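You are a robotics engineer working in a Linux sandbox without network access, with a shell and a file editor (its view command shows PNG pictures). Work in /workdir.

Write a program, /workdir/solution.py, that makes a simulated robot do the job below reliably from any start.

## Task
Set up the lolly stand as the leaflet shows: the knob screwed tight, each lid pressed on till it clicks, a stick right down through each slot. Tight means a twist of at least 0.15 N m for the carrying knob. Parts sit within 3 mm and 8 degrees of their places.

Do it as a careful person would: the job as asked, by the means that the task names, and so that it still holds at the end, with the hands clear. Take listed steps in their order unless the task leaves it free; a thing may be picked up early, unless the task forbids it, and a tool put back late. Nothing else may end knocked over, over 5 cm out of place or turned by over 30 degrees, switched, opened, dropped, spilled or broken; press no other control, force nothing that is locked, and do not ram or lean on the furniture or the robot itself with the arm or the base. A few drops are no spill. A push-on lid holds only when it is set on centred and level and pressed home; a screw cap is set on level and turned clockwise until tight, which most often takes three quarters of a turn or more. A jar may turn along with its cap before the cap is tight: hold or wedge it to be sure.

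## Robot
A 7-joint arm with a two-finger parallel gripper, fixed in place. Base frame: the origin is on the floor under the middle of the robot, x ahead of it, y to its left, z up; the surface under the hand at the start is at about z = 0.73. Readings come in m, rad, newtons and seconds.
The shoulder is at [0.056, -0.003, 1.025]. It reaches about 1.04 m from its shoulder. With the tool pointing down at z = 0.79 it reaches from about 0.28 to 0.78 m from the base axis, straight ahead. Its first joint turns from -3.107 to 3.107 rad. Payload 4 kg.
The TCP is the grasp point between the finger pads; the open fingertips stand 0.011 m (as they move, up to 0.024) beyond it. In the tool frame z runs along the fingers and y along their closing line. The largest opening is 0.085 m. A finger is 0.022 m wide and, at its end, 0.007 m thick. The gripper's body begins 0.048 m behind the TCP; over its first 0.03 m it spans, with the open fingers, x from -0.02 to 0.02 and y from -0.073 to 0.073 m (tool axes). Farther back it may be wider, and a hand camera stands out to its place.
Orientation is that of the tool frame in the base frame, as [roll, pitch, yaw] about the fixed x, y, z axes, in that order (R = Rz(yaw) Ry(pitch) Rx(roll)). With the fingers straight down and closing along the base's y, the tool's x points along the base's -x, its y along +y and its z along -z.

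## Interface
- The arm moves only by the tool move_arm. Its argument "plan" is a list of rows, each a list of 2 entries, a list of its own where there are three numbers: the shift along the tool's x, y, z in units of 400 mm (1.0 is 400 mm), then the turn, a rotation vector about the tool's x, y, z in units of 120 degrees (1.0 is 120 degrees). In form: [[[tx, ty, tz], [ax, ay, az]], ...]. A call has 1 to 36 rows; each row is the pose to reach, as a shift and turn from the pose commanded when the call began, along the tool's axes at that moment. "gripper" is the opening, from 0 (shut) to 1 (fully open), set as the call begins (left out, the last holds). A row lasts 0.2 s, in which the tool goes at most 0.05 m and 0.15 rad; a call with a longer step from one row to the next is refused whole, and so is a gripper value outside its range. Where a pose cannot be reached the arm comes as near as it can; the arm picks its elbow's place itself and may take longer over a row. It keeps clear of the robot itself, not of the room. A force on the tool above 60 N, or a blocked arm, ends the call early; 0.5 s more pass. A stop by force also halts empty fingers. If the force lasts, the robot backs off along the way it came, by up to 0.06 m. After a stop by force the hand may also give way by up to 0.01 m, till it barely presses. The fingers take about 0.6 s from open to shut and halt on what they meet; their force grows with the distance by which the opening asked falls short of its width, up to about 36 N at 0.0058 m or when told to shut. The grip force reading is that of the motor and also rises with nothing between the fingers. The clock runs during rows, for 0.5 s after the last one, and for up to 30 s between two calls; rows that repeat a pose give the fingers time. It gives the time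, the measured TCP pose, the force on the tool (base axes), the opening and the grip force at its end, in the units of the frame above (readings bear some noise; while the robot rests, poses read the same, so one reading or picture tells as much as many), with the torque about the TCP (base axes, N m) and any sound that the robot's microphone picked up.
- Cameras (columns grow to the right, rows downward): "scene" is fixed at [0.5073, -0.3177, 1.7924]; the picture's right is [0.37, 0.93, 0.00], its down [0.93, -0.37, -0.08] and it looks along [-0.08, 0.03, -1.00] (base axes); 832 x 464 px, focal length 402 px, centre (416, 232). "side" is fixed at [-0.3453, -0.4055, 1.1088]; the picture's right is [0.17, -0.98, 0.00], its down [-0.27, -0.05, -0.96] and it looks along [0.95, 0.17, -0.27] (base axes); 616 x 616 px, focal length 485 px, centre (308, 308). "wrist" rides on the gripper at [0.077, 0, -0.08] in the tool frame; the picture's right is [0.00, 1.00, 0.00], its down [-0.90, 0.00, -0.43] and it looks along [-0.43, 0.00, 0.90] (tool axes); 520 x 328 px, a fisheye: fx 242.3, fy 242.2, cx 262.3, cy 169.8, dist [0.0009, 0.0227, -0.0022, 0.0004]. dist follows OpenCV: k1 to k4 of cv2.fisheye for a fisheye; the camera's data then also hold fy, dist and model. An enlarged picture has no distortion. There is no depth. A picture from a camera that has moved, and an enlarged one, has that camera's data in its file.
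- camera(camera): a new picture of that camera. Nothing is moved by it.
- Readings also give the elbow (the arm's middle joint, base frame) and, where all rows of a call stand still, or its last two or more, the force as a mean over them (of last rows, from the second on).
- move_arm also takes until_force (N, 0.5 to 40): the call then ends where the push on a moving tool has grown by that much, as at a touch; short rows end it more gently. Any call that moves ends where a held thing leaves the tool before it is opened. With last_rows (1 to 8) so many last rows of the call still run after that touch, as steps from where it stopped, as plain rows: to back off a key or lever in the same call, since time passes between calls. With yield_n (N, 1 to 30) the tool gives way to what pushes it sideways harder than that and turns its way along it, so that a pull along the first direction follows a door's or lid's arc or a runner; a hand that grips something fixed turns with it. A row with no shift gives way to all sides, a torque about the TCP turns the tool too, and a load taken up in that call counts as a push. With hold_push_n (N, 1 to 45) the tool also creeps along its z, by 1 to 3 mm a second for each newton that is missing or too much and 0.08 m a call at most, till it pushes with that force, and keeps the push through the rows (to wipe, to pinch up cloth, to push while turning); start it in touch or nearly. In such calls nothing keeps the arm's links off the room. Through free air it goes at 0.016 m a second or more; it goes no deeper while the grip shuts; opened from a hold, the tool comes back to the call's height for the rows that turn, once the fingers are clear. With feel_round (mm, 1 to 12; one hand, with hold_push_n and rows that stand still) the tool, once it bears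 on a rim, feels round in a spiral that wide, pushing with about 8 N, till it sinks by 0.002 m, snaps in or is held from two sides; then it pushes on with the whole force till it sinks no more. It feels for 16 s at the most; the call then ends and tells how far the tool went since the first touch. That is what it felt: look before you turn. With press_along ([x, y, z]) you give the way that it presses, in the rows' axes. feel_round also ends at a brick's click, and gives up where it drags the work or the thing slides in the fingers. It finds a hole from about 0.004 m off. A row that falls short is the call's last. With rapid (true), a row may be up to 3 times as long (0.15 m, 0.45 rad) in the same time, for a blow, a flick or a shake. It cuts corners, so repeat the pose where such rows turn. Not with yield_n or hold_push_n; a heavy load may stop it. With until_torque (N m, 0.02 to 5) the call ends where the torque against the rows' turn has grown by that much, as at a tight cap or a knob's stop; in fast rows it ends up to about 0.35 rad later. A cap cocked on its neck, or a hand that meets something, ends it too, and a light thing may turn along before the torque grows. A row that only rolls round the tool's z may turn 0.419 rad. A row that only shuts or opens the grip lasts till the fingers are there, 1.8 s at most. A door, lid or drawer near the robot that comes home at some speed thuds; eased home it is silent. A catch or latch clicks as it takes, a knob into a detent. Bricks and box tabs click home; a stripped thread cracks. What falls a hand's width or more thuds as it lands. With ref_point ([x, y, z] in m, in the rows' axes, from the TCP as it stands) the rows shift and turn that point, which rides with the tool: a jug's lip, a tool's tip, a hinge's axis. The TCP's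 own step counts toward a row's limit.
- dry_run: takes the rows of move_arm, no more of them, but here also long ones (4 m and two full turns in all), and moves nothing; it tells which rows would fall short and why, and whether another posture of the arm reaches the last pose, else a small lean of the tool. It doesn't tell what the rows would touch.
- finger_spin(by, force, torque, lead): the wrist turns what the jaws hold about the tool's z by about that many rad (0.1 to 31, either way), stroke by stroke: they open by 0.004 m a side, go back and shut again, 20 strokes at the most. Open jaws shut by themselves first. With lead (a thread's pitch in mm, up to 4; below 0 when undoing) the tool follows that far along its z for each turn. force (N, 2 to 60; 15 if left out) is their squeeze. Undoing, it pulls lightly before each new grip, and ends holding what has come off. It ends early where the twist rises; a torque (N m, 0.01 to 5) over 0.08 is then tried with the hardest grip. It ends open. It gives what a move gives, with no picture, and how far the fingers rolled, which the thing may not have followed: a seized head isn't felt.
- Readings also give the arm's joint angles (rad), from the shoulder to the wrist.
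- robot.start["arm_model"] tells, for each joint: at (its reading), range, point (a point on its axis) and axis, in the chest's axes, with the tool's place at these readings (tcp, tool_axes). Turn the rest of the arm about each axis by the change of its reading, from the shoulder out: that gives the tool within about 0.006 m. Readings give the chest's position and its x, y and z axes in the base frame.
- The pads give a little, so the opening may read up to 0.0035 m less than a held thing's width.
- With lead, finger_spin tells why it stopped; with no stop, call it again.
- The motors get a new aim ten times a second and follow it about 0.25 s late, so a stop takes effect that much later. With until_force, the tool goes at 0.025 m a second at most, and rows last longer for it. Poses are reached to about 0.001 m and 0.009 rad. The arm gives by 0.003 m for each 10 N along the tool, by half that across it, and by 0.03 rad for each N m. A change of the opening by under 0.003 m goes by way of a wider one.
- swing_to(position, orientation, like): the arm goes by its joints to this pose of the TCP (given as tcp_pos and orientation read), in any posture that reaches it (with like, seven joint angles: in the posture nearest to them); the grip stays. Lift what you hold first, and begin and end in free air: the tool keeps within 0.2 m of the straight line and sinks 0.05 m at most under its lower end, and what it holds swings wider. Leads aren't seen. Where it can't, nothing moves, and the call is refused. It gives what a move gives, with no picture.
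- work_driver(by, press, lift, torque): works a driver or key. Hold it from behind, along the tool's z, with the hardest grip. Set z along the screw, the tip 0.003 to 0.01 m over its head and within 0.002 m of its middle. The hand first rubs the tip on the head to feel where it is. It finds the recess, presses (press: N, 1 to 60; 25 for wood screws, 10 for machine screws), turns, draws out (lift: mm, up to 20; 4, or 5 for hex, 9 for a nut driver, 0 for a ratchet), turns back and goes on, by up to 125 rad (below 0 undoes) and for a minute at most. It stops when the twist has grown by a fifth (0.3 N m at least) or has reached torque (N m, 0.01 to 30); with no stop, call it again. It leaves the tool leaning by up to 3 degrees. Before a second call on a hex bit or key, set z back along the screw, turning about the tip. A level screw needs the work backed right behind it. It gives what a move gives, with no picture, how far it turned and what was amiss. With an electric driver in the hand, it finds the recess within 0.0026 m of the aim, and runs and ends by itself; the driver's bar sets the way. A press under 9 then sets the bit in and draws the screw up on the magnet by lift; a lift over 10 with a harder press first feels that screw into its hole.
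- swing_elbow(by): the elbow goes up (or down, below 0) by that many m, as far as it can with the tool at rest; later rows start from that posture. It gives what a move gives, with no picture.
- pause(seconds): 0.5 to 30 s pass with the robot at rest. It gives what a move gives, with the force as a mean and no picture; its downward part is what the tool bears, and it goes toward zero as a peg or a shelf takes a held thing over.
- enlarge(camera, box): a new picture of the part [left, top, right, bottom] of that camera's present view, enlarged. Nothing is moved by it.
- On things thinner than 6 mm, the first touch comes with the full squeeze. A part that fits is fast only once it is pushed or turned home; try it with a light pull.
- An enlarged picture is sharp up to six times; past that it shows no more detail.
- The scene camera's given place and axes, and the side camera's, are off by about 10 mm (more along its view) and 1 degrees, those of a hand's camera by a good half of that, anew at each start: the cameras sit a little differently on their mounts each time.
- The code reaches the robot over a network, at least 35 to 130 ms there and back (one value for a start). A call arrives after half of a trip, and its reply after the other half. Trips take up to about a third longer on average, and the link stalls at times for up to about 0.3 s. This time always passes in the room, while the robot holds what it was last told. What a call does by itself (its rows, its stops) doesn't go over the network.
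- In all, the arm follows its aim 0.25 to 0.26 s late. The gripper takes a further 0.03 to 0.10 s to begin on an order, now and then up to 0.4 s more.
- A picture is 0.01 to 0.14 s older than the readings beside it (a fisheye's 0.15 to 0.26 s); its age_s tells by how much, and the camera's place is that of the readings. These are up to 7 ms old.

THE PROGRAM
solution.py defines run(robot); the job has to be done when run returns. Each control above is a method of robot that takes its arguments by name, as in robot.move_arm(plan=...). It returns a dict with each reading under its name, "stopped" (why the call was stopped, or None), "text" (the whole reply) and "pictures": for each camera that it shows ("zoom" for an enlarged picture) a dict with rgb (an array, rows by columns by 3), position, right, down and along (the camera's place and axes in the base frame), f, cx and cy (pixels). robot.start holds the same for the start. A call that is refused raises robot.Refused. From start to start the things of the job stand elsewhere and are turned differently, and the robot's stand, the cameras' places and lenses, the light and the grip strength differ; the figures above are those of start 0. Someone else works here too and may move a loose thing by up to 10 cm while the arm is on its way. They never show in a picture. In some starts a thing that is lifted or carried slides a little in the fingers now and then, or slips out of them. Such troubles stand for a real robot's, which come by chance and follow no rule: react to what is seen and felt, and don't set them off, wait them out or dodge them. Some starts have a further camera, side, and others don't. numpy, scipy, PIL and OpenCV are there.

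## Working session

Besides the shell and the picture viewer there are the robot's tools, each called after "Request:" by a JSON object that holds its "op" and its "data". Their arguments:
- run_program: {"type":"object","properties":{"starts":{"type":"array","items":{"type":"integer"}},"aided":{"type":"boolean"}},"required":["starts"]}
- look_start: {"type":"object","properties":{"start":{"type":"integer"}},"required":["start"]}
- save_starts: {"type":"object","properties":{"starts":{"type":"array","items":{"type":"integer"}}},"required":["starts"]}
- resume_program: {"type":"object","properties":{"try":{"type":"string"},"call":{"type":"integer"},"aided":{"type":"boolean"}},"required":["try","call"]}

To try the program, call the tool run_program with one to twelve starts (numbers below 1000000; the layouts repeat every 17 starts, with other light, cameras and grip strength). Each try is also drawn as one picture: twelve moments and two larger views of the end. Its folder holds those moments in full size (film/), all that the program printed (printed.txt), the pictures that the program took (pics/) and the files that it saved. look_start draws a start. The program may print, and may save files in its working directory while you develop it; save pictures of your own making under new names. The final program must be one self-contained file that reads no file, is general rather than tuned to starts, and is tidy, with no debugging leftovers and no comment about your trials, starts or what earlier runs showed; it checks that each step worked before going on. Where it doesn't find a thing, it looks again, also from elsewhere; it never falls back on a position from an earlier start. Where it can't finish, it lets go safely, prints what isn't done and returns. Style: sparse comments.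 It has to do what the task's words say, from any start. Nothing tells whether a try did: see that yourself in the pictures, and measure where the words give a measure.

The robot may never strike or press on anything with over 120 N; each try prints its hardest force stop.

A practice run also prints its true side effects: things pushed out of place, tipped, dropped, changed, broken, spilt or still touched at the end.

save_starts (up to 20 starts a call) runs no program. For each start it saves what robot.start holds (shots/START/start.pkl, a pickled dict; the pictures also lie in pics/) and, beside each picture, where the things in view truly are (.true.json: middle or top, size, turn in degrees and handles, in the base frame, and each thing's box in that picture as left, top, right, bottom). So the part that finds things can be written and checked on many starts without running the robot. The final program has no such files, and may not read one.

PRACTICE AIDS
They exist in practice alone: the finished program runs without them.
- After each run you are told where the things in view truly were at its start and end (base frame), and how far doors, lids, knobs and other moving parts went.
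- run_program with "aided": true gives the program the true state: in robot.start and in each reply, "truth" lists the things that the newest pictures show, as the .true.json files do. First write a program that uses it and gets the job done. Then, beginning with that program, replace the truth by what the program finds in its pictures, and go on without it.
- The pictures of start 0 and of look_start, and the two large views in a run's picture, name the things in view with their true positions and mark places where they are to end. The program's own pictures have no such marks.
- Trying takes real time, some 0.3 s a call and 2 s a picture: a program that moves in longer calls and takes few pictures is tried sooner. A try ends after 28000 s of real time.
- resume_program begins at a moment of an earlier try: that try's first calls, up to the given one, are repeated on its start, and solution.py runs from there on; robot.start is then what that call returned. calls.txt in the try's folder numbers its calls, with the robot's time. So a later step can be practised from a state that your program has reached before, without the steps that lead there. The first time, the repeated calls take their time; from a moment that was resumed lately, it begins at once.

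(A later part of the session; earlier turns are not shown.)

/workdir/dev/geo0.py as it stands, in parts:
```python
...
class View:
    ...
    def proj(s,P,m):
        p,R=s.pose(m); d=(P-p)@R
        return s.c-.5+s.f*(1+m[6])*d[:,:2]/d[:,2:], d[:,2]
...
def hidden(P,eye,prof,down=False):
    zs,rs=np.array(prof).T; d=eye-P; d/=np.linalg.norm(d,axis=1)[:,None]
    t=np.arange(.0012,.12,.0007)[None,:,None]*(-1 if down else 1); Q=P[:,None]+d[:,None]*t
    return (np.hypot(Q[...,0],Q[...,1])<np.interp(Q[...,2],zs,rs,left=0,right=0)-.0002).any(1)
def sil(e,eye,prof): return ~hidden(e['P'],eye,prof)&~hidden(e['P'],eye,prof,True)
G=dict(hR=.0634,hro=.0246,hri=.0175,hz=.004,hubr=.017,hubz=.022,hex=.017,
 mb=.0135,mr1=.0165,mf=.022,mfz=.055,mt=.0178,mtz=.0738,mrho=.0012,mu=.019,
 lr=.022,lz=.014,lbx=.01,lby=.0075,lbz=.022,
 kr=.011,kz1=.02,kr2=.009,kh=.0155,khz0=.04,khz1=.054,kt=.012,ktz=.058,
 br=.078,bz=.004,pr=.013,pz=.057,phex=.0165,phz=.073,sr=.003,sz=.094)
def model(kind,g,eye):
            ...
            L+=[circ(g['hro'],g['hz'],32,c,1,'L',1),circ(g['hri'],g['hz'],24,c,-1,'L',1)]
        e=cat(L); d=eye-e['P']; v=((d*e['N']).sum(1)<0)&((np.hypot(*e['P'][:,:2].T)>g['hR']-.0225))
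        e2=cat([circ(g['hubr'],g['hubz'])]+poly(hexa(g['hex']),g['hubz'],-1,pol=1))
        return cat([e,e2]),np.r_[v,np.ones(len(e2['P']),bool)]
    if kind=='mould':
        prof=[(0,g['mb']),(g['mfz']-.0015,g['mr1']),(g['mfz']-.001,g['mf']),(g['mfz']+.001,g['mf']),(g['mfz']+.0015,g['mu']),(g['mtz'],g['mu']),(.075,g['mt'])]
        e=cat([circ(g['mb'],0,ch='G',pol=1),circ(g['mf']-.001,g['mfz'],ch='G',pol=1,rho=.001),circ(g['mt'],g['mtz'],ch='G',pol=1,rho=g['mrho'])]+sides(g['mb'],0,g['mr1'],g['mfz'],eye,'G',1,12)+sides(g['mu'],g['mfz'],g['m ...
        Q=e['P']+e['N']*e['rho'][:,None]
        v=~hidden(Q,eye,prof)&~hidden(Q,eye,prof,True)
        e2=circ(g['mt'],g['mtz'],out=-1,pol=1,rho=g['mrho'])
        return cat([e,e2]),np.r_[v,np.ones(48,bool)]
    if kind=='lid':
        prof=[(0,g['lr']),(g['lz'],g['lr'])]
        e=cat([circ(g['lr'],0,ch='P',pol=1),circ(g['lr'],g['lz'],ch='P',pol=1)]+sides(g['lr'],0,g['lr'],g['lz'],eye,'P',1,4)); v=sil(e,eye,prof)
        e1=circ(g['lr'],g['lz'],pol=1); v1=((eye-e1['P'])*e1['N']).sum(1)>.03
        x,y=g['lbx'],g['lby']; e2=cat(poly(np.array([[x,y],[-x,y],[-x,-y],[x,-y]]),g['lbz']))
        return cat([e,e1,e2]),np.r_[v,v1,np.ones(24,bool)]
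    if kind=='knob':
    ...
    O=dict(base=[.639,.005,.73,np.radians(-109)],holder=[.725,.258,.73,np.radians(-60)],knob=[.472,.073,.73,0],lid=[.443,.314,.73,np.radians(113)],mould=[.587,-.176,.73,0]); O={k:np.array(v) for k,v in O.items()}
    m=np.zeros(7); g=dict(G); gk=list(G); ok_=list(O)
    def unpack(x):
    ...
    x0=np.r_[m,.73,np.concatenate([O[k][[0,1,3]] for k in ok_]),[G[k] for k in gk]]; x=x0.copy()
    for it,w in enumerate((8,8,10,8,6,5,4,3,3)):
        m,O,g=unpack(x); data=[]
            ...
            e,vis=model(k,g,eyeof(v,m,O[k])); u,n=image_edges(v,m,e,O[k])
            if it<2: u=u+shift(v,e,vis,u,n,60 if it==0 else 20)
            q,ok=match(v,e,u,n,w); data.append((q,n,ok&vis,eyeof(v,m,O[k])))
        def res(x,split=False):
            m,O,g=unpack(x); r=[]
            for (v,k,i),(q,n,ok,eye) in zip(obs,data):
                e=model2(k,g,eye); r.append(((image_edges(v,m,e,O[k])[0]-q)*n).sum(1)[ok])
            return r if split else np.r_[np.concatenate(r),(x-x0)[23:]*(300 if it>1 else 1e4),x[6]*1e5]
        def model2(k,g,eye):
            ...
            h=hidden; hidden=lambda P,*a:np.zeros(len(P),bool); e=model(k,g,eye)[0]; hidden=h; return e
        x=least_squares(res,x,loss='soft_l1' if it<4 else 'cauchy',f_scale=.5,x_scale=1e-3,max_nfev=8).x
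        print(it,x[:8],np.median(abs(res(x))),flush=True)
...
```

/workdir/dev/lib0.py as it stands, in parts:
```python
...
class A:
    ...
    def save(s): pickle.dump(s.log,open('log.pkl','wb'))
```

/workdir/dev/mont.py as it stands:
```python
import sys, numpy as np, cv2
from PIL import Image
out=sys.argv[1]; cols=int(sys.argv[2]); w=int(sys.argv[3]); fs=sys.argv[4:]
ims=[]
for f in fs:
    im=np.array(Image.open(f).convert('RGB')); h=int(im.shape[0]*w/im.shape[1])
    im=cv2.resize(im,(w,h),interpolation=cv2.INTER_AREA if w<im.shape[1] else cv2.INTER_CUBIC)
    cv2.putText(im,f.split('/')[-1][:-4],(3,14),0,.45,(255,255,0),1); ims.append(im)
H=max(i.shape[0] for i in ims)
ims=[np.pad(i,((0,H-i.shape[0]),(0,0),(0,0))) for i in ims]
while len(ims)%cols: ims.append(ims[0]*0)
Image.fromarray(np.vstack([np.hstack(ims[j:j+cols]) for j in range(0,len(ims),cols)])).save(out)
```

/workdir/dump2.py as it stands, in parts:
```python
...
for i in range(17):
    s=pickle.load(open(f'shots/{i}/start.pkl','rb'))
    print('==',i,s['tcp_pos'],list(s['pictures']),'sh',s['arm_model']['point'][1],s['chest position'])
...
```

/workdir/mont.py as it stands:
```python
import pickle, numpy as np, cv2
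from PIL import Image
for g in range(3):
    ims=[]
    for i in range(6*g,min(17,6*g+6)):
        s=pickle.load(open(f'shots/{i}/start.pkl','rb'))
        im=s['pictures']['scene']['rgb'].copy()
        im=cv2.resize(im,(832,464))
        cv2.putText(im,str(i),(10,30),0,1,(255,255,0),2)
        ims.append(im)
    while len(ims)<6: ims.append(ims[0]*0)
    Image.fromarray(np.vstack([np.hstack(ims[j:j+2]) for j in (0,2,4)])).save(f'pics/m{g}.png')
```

View /workdir/pics/a.png

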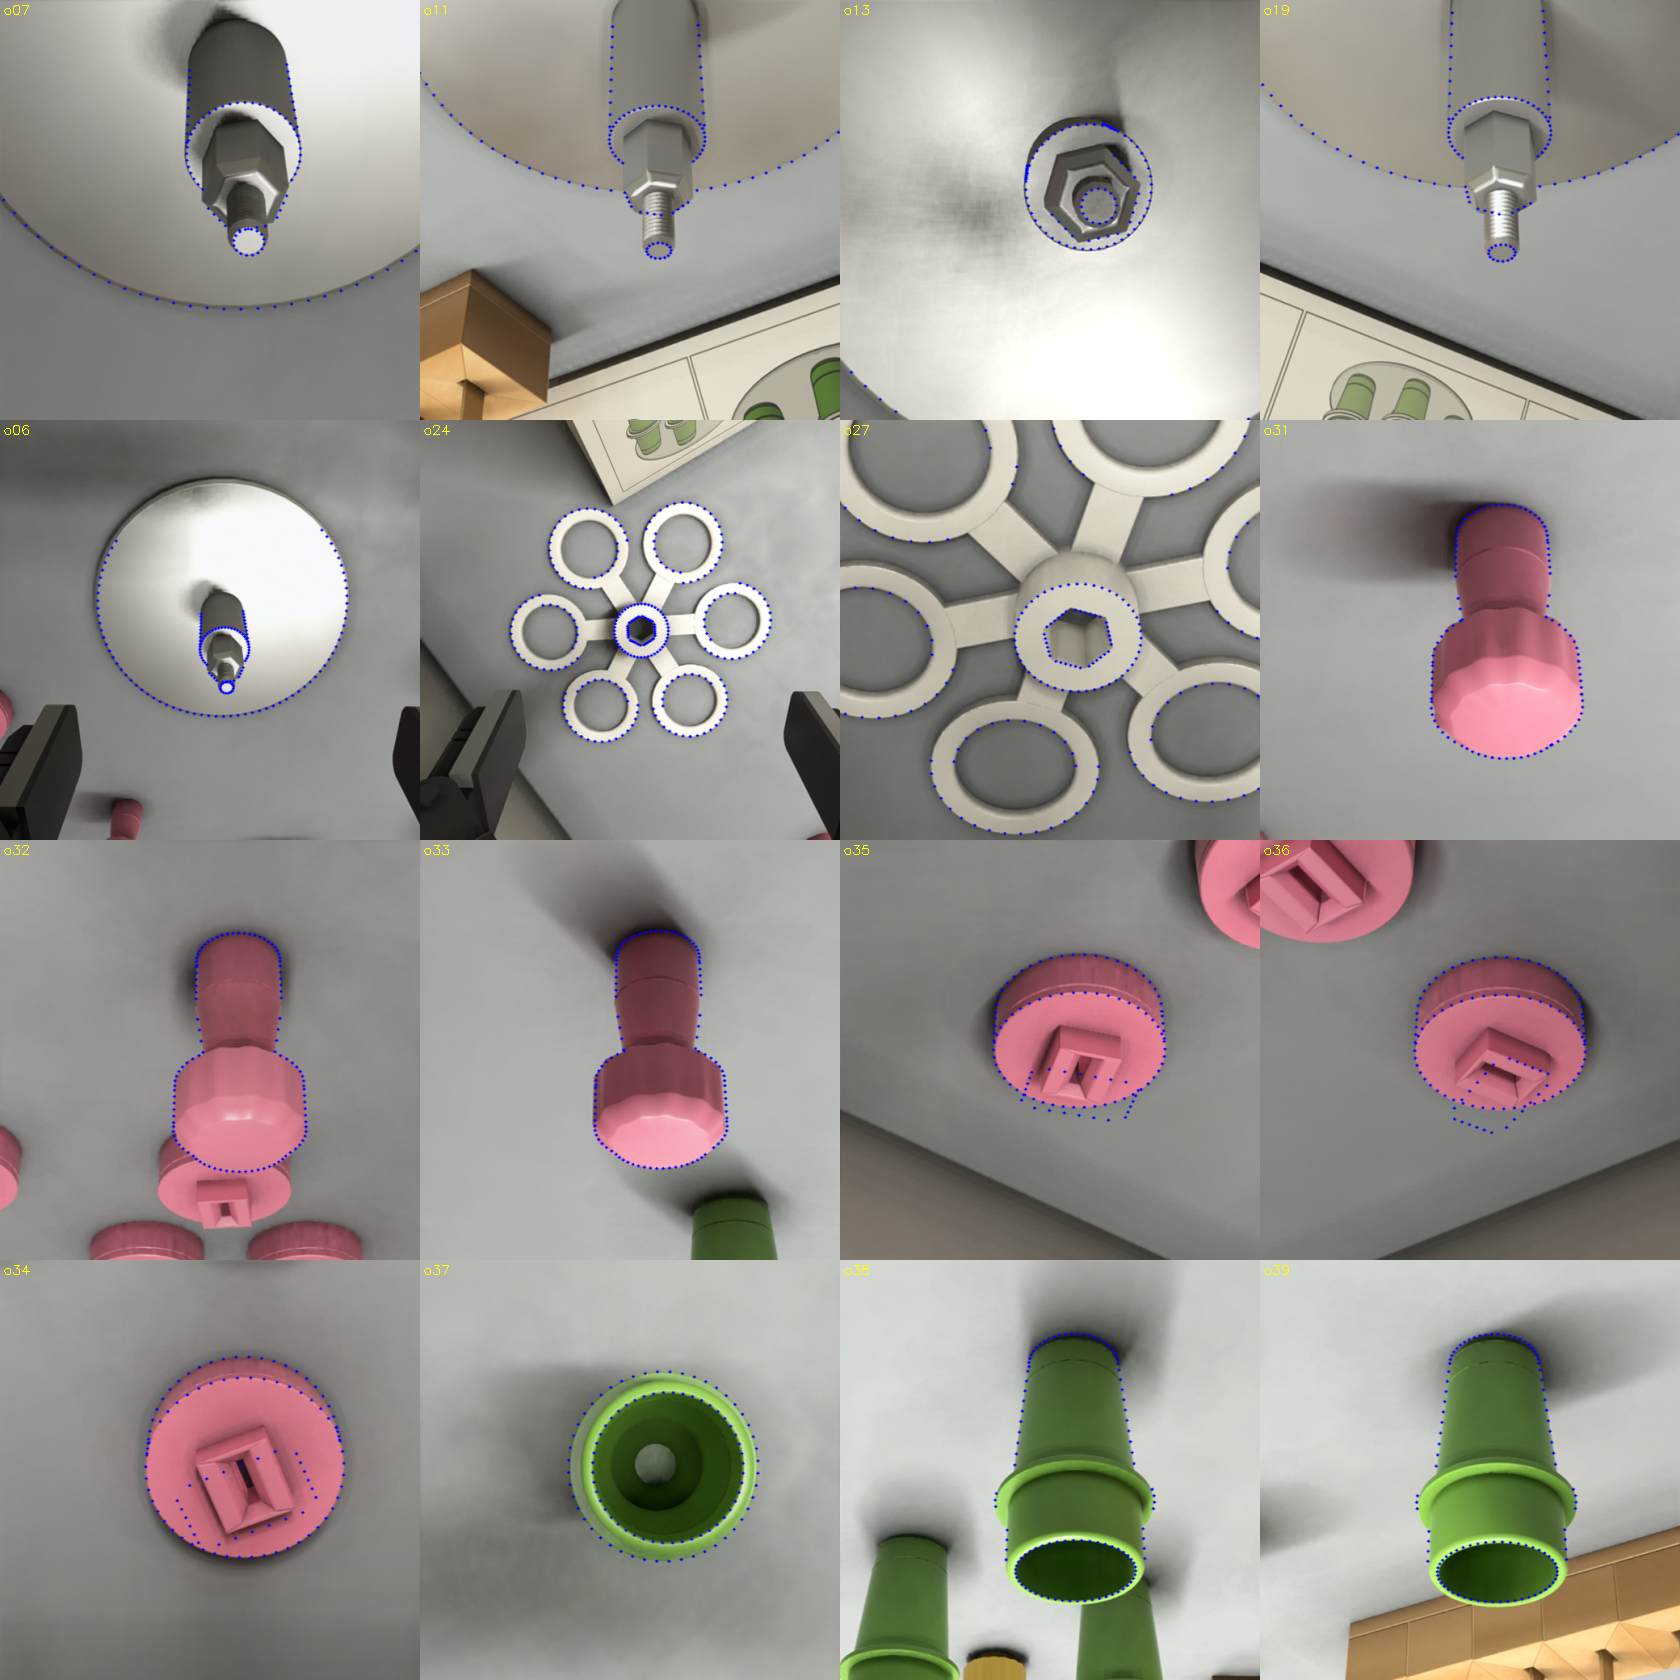

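```bash
cd /workdir; python3 - <<'E'
s=open('dev/geo0.py').read()
s=s.replace("hR=.0634,hro=.0246,hri=.0175","hR=.062,hro=.026,hri=.019")
s=s.replace("mb=.0135,mr1=.0165,mf=.022,mfz=.055,mt=.0178,mtz=.0738,mrho=.0012,mu=.019","mb=.0135,mr1=.018,mf=.022,mfz=.053,mt=.0173,mtz=.0738,mrho=.0012,mu=.0185")
s=s.replace("lz=.014,lbx=.01,lby=.0075","lz=.0135,lbx=.0105,lby=.0075").replace("kz1=.02,kr2=.009","kz1=.016,kr2=.008").replace("pz=.057,phex=.0165,phz=.073","pz=.0565,phex=.016,phz=.075")
s=s.replace("v=~hidden(Q,eye,prof)&~hidden(Q,eye,prof,True)\n","v=~hidden(Q,eye,prof)&~hidden(Q,eye,prof,True); v[96:144]=(((eye-e['P'])*e['N']).sum(1)<0)[96:144]&(np.hypot(*eye[:2])>.08)\n")
s=s.replace("m=np.zeros(7);","m=np.array([-.0087,.0038,-.0143,.0058,.0063,-.01,0]);").replace("(8,8,10,8,6,5,4,3,3)","(8,8,8,6,5,4,3,3)").replace("60 if it==0 else 20","6")
s=s.replace("(x-x0)[23:]*(300 if it>1 else 1e4)","(x-x0)[23:]*np.array([1e6 if k in('hR','lr','lbz','ktz','hubz','br') else 300 for k in gk])")
s=s.replace("loss='soft_l1' if it<4 else 'cauchy'","loss='soft_l1'")
open('dev/geo0.py','w').write(s)
E
time python3 dev/geo0.py | tail -4;  python3 dev/mont.py pics/a.png 3 560 pics/d4/o{35,36,34,37,38,39}*.png
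```

```text
7 [-0.0087  0.0041 -0.0139  0.0072  0.0066 -0.0098  0.      0.7309] 0.3688556136448865
{'base': array([ 0.6397,  0.0053,  0.7309, -1.8758]), 'holder': array([ 0.7256,  0.2588,  0.7309, -1.0457]), 'knob': array([ 0.4725,  0.0734,  0.7309, -0.0872]), 'lid': array([0.4436, 0.3144, 0.7309, 1.9664]), 'mould': array([ 0.587 , -0.1757,  0.7309, -0.0663])}
{'hR': np.float64(62.0), 'hro': np.float64(25.95), 'hri': np.float64(18.96), 'hz': np.float64(3.65), 'hubr': np.float64(17.03), 'hubz': np.float64(22.0), 'hex': np.float64(17.04), 'mb': np.float64(13.81), 'mr1': np.float64(18.15), 'mf': np.float64(22.06), 'mfz': np.float64(54.28), 'mt': np.float64(16.68), 'mtz': np.float64(74.75), 'mrho': np.float64(0.7), 'mu': np.float64(18.39), 'lr': np.float64(22.0), 'lz': np.float64(13.4), 'lbx': np.float64(8.98), 'lby': np.float64(7.97), 'lbz': np.float64(22.0), 'kr': np.float64(11.07), 'kz1': np.float64(14.89), 'kr2': np.float64(7.58), 'kh': np.float64(15.75), 'khz0': np.float64(40.11), 'khz1': np.float64(53.5), 'kt': np.float64(11.1), 'ktz': np.float64(58.0), 'br': np.float64(78.0), 'bz': np.float64(1.89), 'pr': np.float64(12.7), 'pz': np.float64(56.49), 'phex': np.float64(15.85), 'phz': np.float64(75.21), 'sr': np.float64(2.96), 'sz': np.float64(93.49)}
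[(6, 0.64), (7, 0.85), (8, 0.65), (9, 1.09), (10, 0.36), (11, 0.93), (12, 1.0), (13, 0.9), (14, 0.83), (15, 0.35), (16, 0.89), (17, 1.18), (18, 0.87), (19, 0.93), (20, 0.88), (21, 0.38), (22, 0.17), (23, 0.59), (24, 0.11), (25, 0.24), (26, 0.19), (27, 0.67), (28, 0.18), (29, 0.38), (30, 1.11), (31, 0.39), (32, 0.3), (33, 0.85), (34, 0.22), (35, 0.41), (36, 0.79), (37, 0.33), (38, 0.49), (39, 0.56)]
real	0m48.920s
user	0m50.718s
sys	0m0.379s
```

View /workdir/pics/a.png

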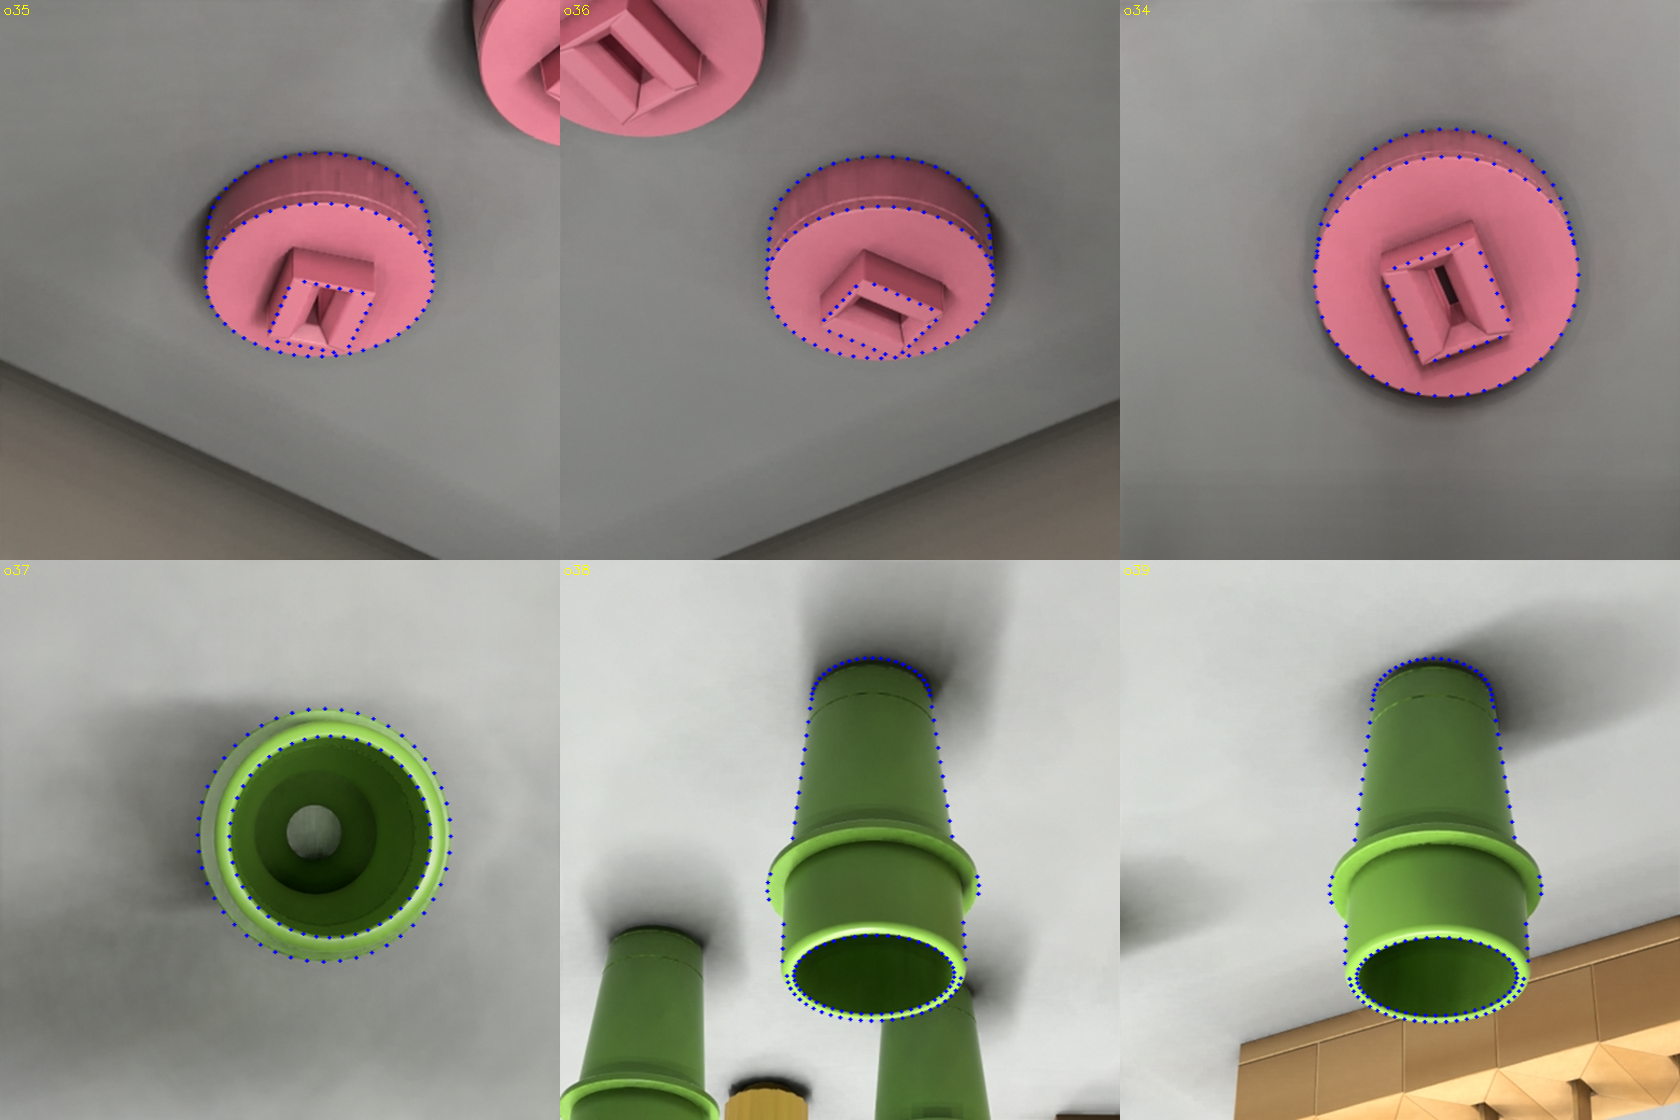

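```bash
cd /workdir; cat > dev/hand0.py <<'E'
import sys; sys.path.insert(0,'dev')
from geo0 import *
L=pickle.load(open('runs/004_start4/log.pkl','rb'))
def boxes(w):
    h=w/2; a=np.arcsin(np.clip((h-.0042)/.0571,-1,1)); tip=.024-.0571*(1-np.cos(a))
    B=[]
    for s in(1,-1):
        B+=[((-.011,.011),(s*h,s*(h+.007)),(tip-.038,tip)),((-.008,.008),(s*(h+.007),s*(h+.0145)),(tip-.04,tip-.006)),
            ((-.018,.018),(s*h,s*(h+.034)),(tip-.06,tip-.039)),((-.018,.018),(s*.03,s*.075),(-.095,tip-.06))]
    B+=[((-.038,.038),(-.043,.043),(-.145,-.075)),((-.02,.02),(-.04,.04),(-.075,-.048)),((-.072,-.038),(-.018,.018),(-.118,-.078)),((.064,.102),(-.014,.014),(-.113,-.075)),((.03,.088),(-.046,.046),(-.16,-.138))]
    return B
ims=[]
for i,w in((0,.085),(1,.085),(2,.085),(3,.0513),(4,.0253),(5,0)):
    l=L[i]; v=View(l['pic']); m=np.array([float(a) for a in sys.argv[1:4]]+[0,0,0,0]); im=cv2.resize(v.rgb,None,fx=1,fy=1); im=(255*(im/255)**.6).astype(np.uint8)
    for b in boxes(w):
        C=np.array([[x,y,z] for x in b[0] for y in b[1] for z in b[2]]); u=v.proj(C@l['R'].T+l['p'],m)[0]
        for j in range(8):
            for k in(1,2,4):
                if not j&k: cv2.line(im,tuple((u[j]*16).astype(int)),tuple((u[j|k]*16).astype(int)),(255,0,0),1,cv2.LINE_AA,4)
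    ims.append(im)
Image.fromarray(np.vstack([np.hstack(ims[:3]),np.hstack(ims[3:])])).save('pics/a.png')
# side camera offset from the post tip
import json
for f in('008','010','011'):
    print(json.load(open(f'runs/002_start4/pics/{f}_zoom.json')))
E
python3 dev/hand0.py 0 0 0
```

```text
{'position': [0.1017, -0.7773, 1.1673], 'right': [0.8481, -0.5299, 0.0], 'down': [-0.1616, -0.2586, -0.9524], 'along': [0.5047, 0.8077, -0.305], 'f': 3571.4, 'cx': 164.3, 'cy': 20.5, 'age_s': 0.115}
{'position': [0.1017, -0.7773, 1.1673], 'right': [0.8481, -0.5299, 0.0], 'down': [-0.1616, -0.2586, -0.9524], 'along': [0.5047, 0.8077, -0.305], 'f': 6428.5, 'cx': 1195.0, 'cy': -394.2, 'age_s': 0.129}
{'position': [0.1017, -0.7773, 1.1673], 'right': [0.8481, -0.5299, 0.0], 'down': [-0.1616, -0.2586, -0.9524], 'along': [0.5047, 0.8077, -0.305], 'f': 5357.0, 'cx': -995.9, 'cy': -965.1, 'age_s': 0.12}
```

View /workdir/pics/a.png

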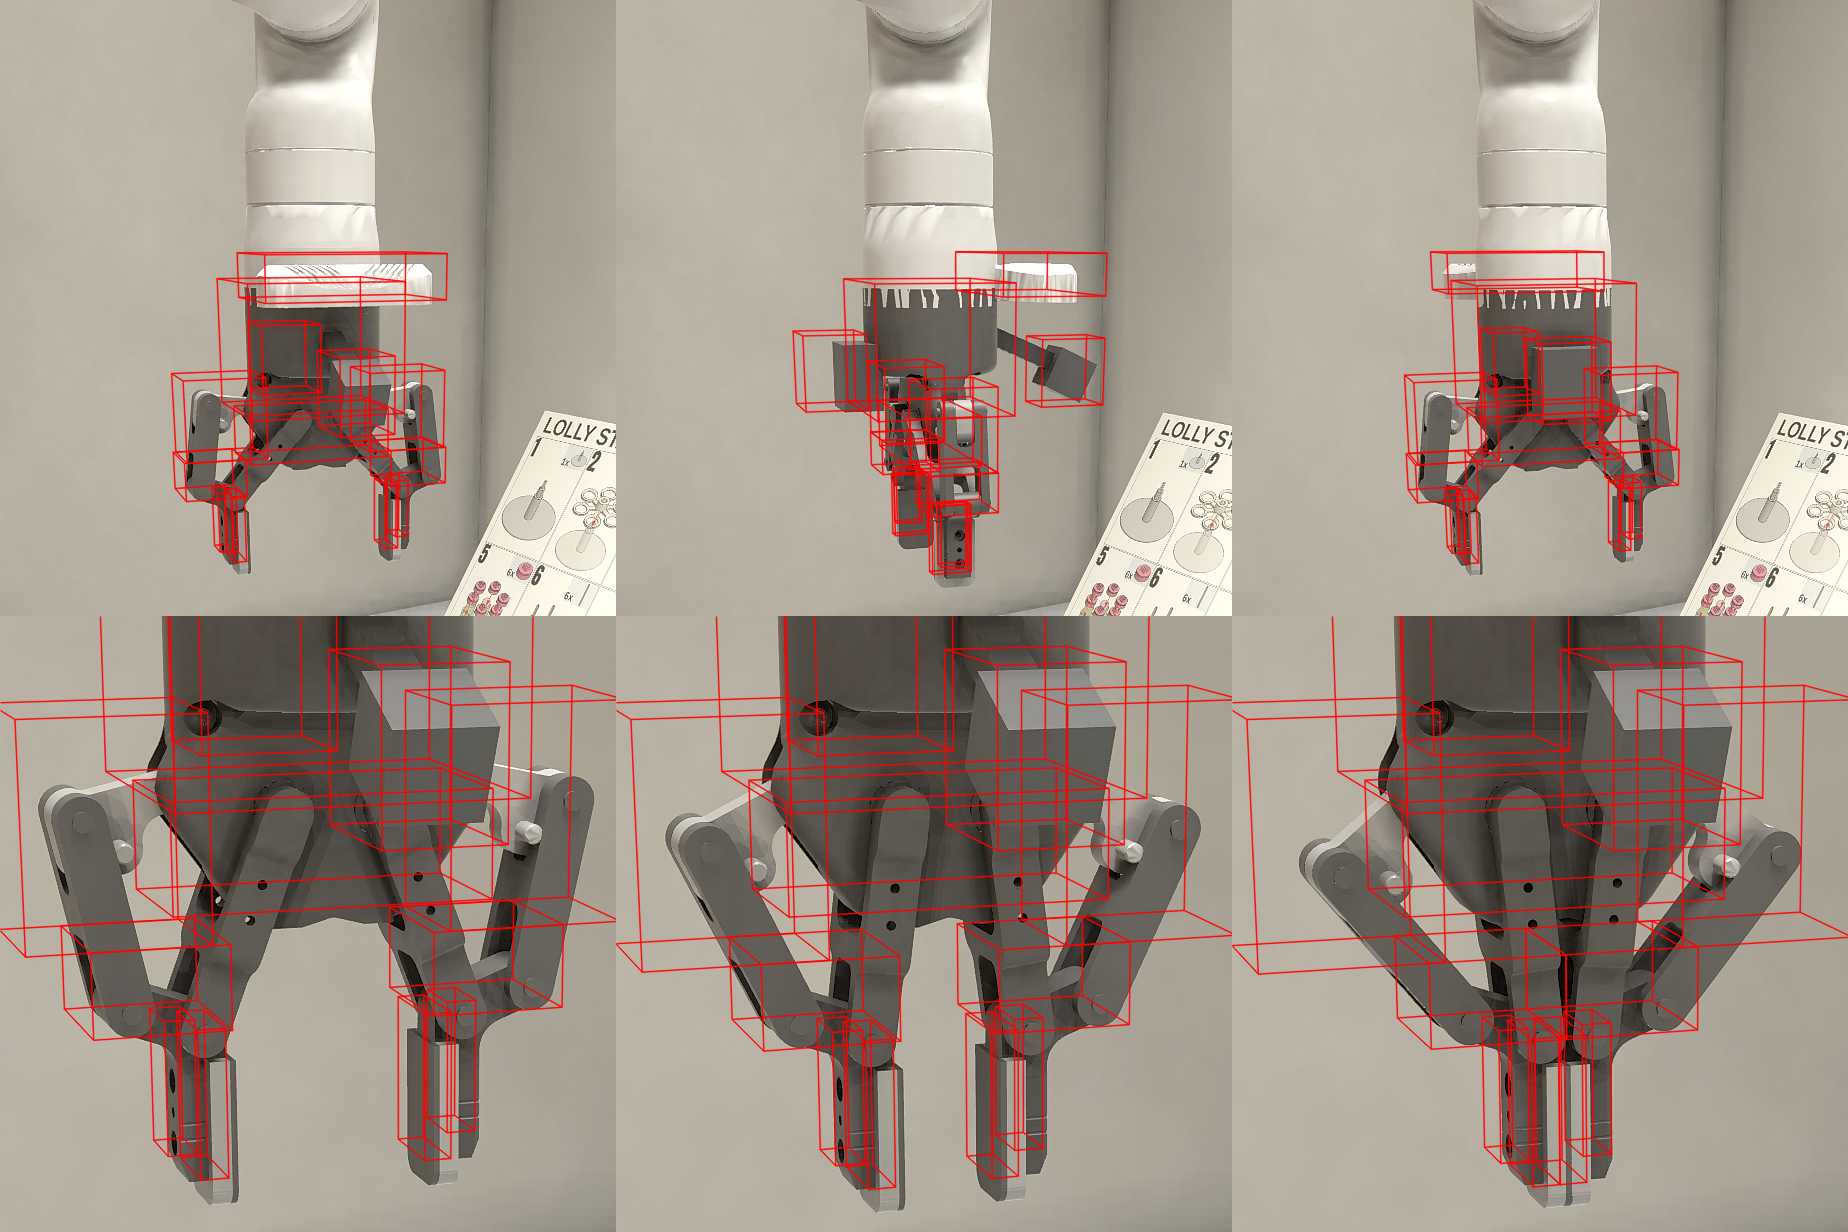

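```bash
cd /workdir; cat > dev/room0.py <<'E'
import sys; sys.path.insert(0,'dev')
from geo0 import *
import json,glob
ims=[]
for i in [int(a) for a in sys.argv[1:]]:
    s=pickle.load(open(f'shots/{i}/start.pkl','rb')); v=View(s['pictures']['scene'])
    xs=np.arange(1.15,-.05,-.002); ys=np.arange(.75,-.85,-.002); X,Y=np.meshgrid(xs,ys,indexing='ij')
    u=v.proj(np.c_[X.ravel(),Y.ravel(),0*X.ravel()+.73],np.zeros(7))[0].astype(np.float32).reshape(*X.shape,2)
    im=cv2.remap(v.rgb,u[...,0],u[...,1],cv2.INTER_LINEAR)
    for x in np.arange(0,1.11,.1):
        cv2.putText(im,'%.1f'%x,(0,int((1.15-x)/.002)),0,.4,(255,255,0))
        for y in np.arange(-.8,.71,.1):
            cv2.circle(im,(int((.75-y)/.002),int((1.15-x)/.002)),1,(255,255,0),-1)
            if x==0: cv2.putText(im,'%.1f'%y,(int((.75-y)/.002)-10,595),0,.4,(255,255,0))
    cv2.putText(im,str(i),(40,30),0,1,(255,255,0),2); ims.append(im)
Image.fromarray(np.vstack([np.hstack(ims[j:j+2]) for j in range(0,len(ims),2)])).save('pics/a.png')
s=pickle.load(open('shots/4/start.pkl','rb'))
def ray(p,u,v): 
    d=p['along']+p['right']*(u-p['cx'])/p['f']+p['down']*(v-p['cy'])/p['f']; return p['position'],d/np.linalg.norm(d)
p=s['pictures']['scene']; C=[]
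for u in((362,98),(530,205)):
    o,d=ray(p,*u); C.append(o+d*(.73-o[2])/d[2])
print(C,np.linalg.norm(C[1]-C[0])); t=C[1]-C[0]
o,d=ray(p,611,75); X=o+d*((C[1]-o)@t)/(d@t); print(X,X-C[1])
E
python3 dev/room0.py 4 10 12 13
```

```text
[array([0.7943, 0.2325, 0.73  ]), array([ 0.7752, -0.1816,  0.73  ])] 0.41453543589392733
[ 0.964  -0.1903  0.9391] [ 0.1888 -0.0087  0.2091]
```

View /workdir/pics/a.png

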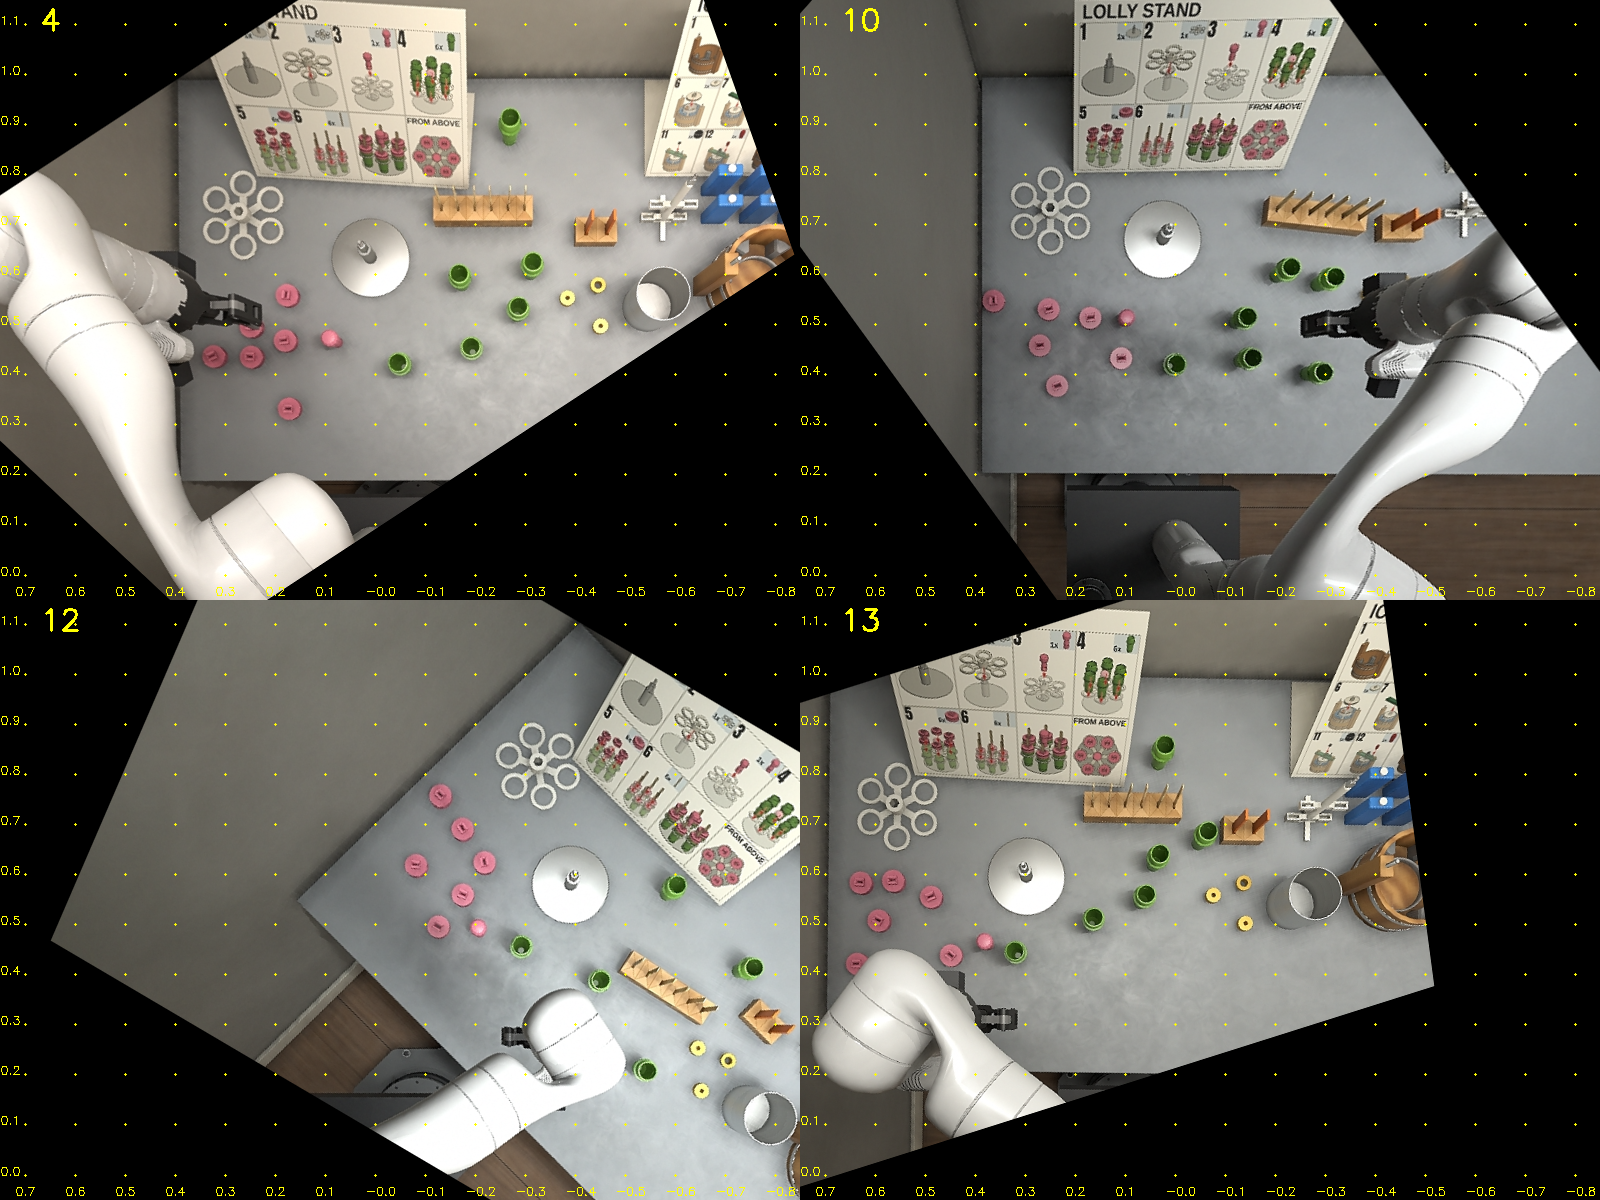

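```bash
cd /workdir; cat > dev/lib1.py <<'E'
import numpy as np, pickle
from scipy.spatial.transform import Rotation as Rot
np.set_printoptions(precision=4,suppress=True,linewidth=200)
def orient(yaw,tilt=0):
    return Rot.from_euler('z',yaw).as_matrix()@Rot.from_euler('y',-tilt).as_matrix()@np.diag([1.,-1,-1])
def tip(w): return .024-.0571*(1-np.sqrt(1-np.clip((w/2-.0042)/.0571,-1,1)**2))
class A:
    def __init__(s,robot):
        s.rb=robot; s.r=robot.start; s.sync()
    def sync(s):
        r=s.r; s.p=np.array(r['tcp_pos']); s.R=Rot.from_euler('xyz',r['orientation']).as_matrix()
        y=s.R[:,1]; h=np.arctan2(y[0],-y[1]); g=np.arctan2(s.p[1],s.p[0]-.06)+r['joint angles'][6]
        s.h=g+(h-g+np.pi)%(2*np.pi)-np.pi; s.t=np.arcsin(s.R[2,0])
    def show(s,tag,r):
        s.r=r; print(tag,r['time'],r['tcp_pos'],'d',np.round((r['tcp_pos']-s.p)*1e3,1),'F',r['ft_force'],'M',r['moment'],'w',r['width'],r['grasp_force'],r['stopped'],{k:v for k,v in r.items() if k not in('stopped','text','time','tcp_pos','orientation','ft_force','moment','width','grasp_force','joint angles','elbow','chest position','chest axes','truth','pictures',"joints allow a turn about the tool's z of")})
    def go(s,p,h=None,t=None,step=.035,hold=0,tag='go',**kw):
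        h=s.h if h is None else h; t=s.t if t is None else t; p=np.array(p,float)
        n=int(max(1,np.ceil(np.linalg.norm(p-s.p)/step),np.ceil(np.hypot(h-s.h,t-s.t)/.125)))
        rows=[]
        for k in list(range(1,n+1))+[n]*hold:
            f=k/n; R=orient(s.h+(h-s.h)*f,s.t+(t-s.t)*f)
            rows.append([list(s.R.T@(p-s.p)*f/.4),list(Rot.from_matrix(s.R.T@R).as_rotvec()/np.radians(120))])
        r=s.rb.move_arm(plan=rows,**kw); s.p=p; s.R=R; s.h=h; s.t=t; s.show(tag,r)
        if r['stopped']: s.sync()
        return r
    def grip(s,w): return s.go(s.p,hold=4,gripper=w/.085,tag='grip')
    def via(s,p,h,t,z=.97):
        s.go([*s.p[:2],max(z,s.p[2])],tag=' up'); s.go([p[0],p[1],z],h,t,tag=' over'); s.go(p,hold=2)
    def look(s,box=(172,140,352,320)):
        z=s.rb.enlarge(camera='wrist',box=list(box))['pictures']['zoom']
        Rc=np.array([z['right'],z['down'],z['along']]).T
        print('   cam in cmd',s.R.T@(z['position']-s.p),s.R.T@Rc[:,2],s.R.T@Rc[:,0])
    def side(s,X,h=50):
        p=s.rb.start['pictures']['side']; d=np.array(X)-p['position']; u,v=p['cx']+p['f']*(d@p['right'])/(d@p['along']), p['cy']+p['f']*(d@p['down'])/(d@p['along'])
        s.rb.enlarge(camera='side',box=[int(u-h),int(v-h),int(u+h),int(v+h)])
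E
cat dev/lib1.py - > solution.py <<'E'
def run(robot):
    a=A(robot); Z=.7309; B=np.array([.6397,.0053]); by=np.radians(-108.5)
    a.go([.5,0,1.05]); a.go(a.p,0,0)
    def pick(xy,zlow,w,h,t=0,op=.012):
        R=orient(h,t); p=np.array([*xy,Z+zlow+.011*abs(np.sin(t))])-R[:,2]*tip(w)
        if t: p+=R[:,2]*[1,1,0]*.006
        a.go(a.p,gripper=(w+op)/.085); a.via(p+[0,0,.04],h,t); a.look(); a.go(p,step=.01,hold=2); a.look(); a.grip(0)
        return p-[*xy,Z]
    hy=-1.0457; h=.35
    off=pick([.7256,.2588],.0065,.034,h,.2)
    a.go(a.p+[0,0,.03],hold=2); a.look((110,20,410,320))
    d=(by-hy+np.pi/6)%(np.pi/3)-np.pi/6; off=Rot.from_euler('z',d).apply(off)
    a.via(np.r_[B,Z+.1]+off,h+d,.2); a.look((110,20,410,320)); a.side([*B,.81])
    a.go(np.r_[B,Z+.05]+off,step=.003,until_force=5,tag='holder down'); a.side([*B,.81]); a.show('pause',robot.pause(seconds=.5))
    a.grip(.046); a.go(a.p+[0,0,.05],hold=2); a.look()
    off=pick([.4725,.0734],.037,.031,0)
    a.go(a.p+[0,0,.03],hold=2); a.look()
    a.via(np.r_[B,Z+.105]+off,0,0); a.look()
    a.go(np.r_[B,Z+.075]+off,step=.002,until_force=3,tag='knob down'); a.side([*B,.83]); a.show('pause',robot.pause(seconds=.5))
    for i in range(4):
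        r=robot.finger_spin(by=25,force=15,torque=.25,lead=1.25); a.show('spin',r); print(r['text']); a.sync(); a.side([*B,.83])
        if r['stopped']: break
E
```

```text
(no output)
```

Request:
{"op": "run_program", "data": {"starts": [4], "aided": true}}

```text
start 4: the program ran to its end; ended at 257 s after 48 calls; force stops 0; side effects: none; picture: runs/005_start4/film.png
truly, at the start (base frame, m): lolly stand base middle [0.639, 0.005, 0.777], turned -109.0 degrees; ring holder middle [0.725, 0.258, 0.741], turned -60.0 degrees; lolly mould middle [0.587, -0.176, 0.767], turned 35.0 degrees; lolly stick middle [0.725, -0.139, 0.795], turned 0.0 degrees; lolly mould middle [0.422, -0.062, 0.767], turned -58.0 degrees; lolly stick middle [0.725, -0.171, 0.795], turned 0.0 degrees; lolly mould middle [0.451, -0.198, 0.767], turned 101.0 degrees; lolly stick middle [0.725, -0.205, 0.795], turned 0.0 degrees; lolly mould middle [0.525, -0.286, 0.767], turned -149.0 degrees; lolly stick middle [0.725, -0.235, 0.795], turned 0.0 degrees; lolly mould middle [0.875, -0.272, 0.767], turned 43.0 degrees; lolly stick middle [0.725, -0.269, 0.795], turned 0.0 degrees; lolly mould middle [0.608, -0.313, 0.767], turned 14.0 degrees; lolly stick middle [0.725, -0.299, 0.795], turned 0.0 degrees; carrying knob middle [0.472, 0.073, 0.759], turned -114.0 degrees; mould lid middle [0.443, 0.314, 0.741], turned 113.0 degrees
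truly, at the end (base frame, m): lolly stand base middle [0.639, 0.005, 0.777], turned -173.0 degrees; ring holder middle [0.64, 0.005, 0.798], turned -112.0 degrees; lolly mould middle [0.587, -0.176, 0.767], turned 35.0 degrees; lolly stick middle [0.725, -0.139, 0.795], turned 0.0 degrees; lolly mould middle [0.422, -0.062, 0.767], turned -58.0 degrees; lolly stick middle [0.725, -0.171, 0.795], turned 0.0 degrees; lolly mould middle [0.451, -0.198, 0.767], turned 101.0 degrees; lolly stick middle [0.725, -0.205, 0.795], turned 0.0 degrees; lolly mould middle [0.525, -0.286, 0.767], turned -149.0 degrees; lolly stick middle [0.725, -0.235, 0.795], turned 0.0 degrees; lolly mould middle [0.875, -0.272, 0.767], turned 43.0 degrees; lolly stick middle [0.725, -0.269, 0.795], turned 0.0 degrees; lolly mould middle [0.608, -0.313, 0.767], turned 14.0 degrees; lolly stick middle [0.725, -0.299, 0.795], turned 0.0 degrees; carrying knob middle [0.639, 0.005, 0.838], turned 160.0 degrees; mould lid middle [0.443, 0.314, 0.741], turned 113.0 degrees
None {'mean force': [-0.12, 0.49, -0.27], 'fingers rolled': 15.882, 'strokes': 6}
time: 117.9
tcp_pos: [0.6385, 0.0058, 0.8764]
orientation: [-3.137, 0.003, 2.959]
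ft_force: [-0.6, 0.6, -0.2]
mean force: [-0.12, 0.49, -0.27]
moment: [0.03, -0.03, -0.04]
width: 0.0471
grasp_force: 0.1
joint angles: [0.377, 0.862, 0.744, 1.267, -0.572, 1.22, -2.946]
elbow: [0.3628, 0.1118, 1.2946]
chest position: [0.0, 0.0002, 1.0248]
chest axes: [[1.0, 0.0, 0.0], [0.0, 1.0, 0.0], [0.0, 0.0, 1.0]]
fingers rolled: 15.882
strokes: 6
spin 177.2 [0.6385, 0.0048, 0.8754] d [ 0. -1. -1.] F [-0.1, 0.5, -0.6] M [0.03, 0.02, 0.01] w 0.0471 0.0 None {'mean force': [-0.01, -0.18, -0.1], 'fingers rolled': 12.566, 'strokes': 5}
time: 177.2
tcp_pos: [0.6385, 0.0048, 0.8754]
orientation: [3.129, -0.002, 2.955]
ft_force: [-0.1, 0.5, -0.6]
mean force: [-0.01, -0.18, -0.1]
moment: [0.03, 0.02, 0.01]
width: 0.0471
grasp_force: 0.0
joint angles: [0.372, 0.867, 0.761, 1.269, -0.604, 1.232, -2.923]
elbow: [0.3641, 0.1111, 1.2943]
chest position: [0.0, 0.0002, 1.0248]
chest axes: [[1.0, 0.0, 0.0], [0.0, 1.0, 0.0], [0.0, 0.0, 1.0]]
fingers rolled: 12.566
strokes: 5
spin 244.4 [0.6392, 0.0046, 0.8756] d [ 0.7 -0.2  0.2] F [-0.1, -1.1, 0.6] M [0.0, -0.03, -0.01] w 0.0471 0.1 None {'mean force': [-0.15, -0.22, -0.15], 'fingers rolled': 10.437, 'strokes': 6}
time: 244.4
tcp_pos: [0.6392, 0.0046, 0.8756]
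orientation: [-3.138, 0.005, -1.245]
ft_force: [-0.1, -1.1, 0.6]
mean force: [-0.15, -0.22, -0.15]
moment: [0.0, -0.03, -0.01]
width: 0.0471
grasp_force: 0.1
joint angles: [0.148, 0.789, 0.283, 1.251, -0.225, 1.131, -1.094]
elbow: [0.3571, 0.0402, 1.3208]
chest position: [0.0, 0.0002, 1.0248]
chest axes: [[1.0, 0.0, 0.0], [0.0, 1.0, 0.0], [0.0, 0.0, 1.0]]
fingers rolled: 10.437
strokes: 6
spin 256.4 [0.639, 0.0043, 0.8757] d [-0.2 -0.3  0.1] F [-0.8, 0.3, -0.7] M [0.0, -0.03, 0.01] w 0.0471 0.0 the twist at the wrist rose to the torque asked for {'mean force': [0.05, 0.17, -0.13], 'fingers rolled': 0.035, 'strokes': 2}
time: 256.4
tcp_pos: [0.639, 0.0043, 0.8757]
orientation: [-3.138, 0.009, -1.475]
ft_force: [-0.8, 0.3, -0.7]
mean force: [0.05, 0.17, -0.13]
moment: [0.0, -0.03, 0.01]
width: 0.0471
grasp_force: 0.0
joint angles: [0.173, 0.792, 0.337, 1.255, -0.272, 1.136, -1.29]
elbow: [0.3601, 0.0462, 1.3189]
chest position: [0.0, 0.0002, 1.0248]
chest axes: [[1.0, 0.0, 0.0], [0.0, 1.0, 0.0], [0.0, 0.0, 1.0]]
fingers rolled: 0.035
strokes: 2
stopped: the twist at the wrist rose to the torque asked for
```

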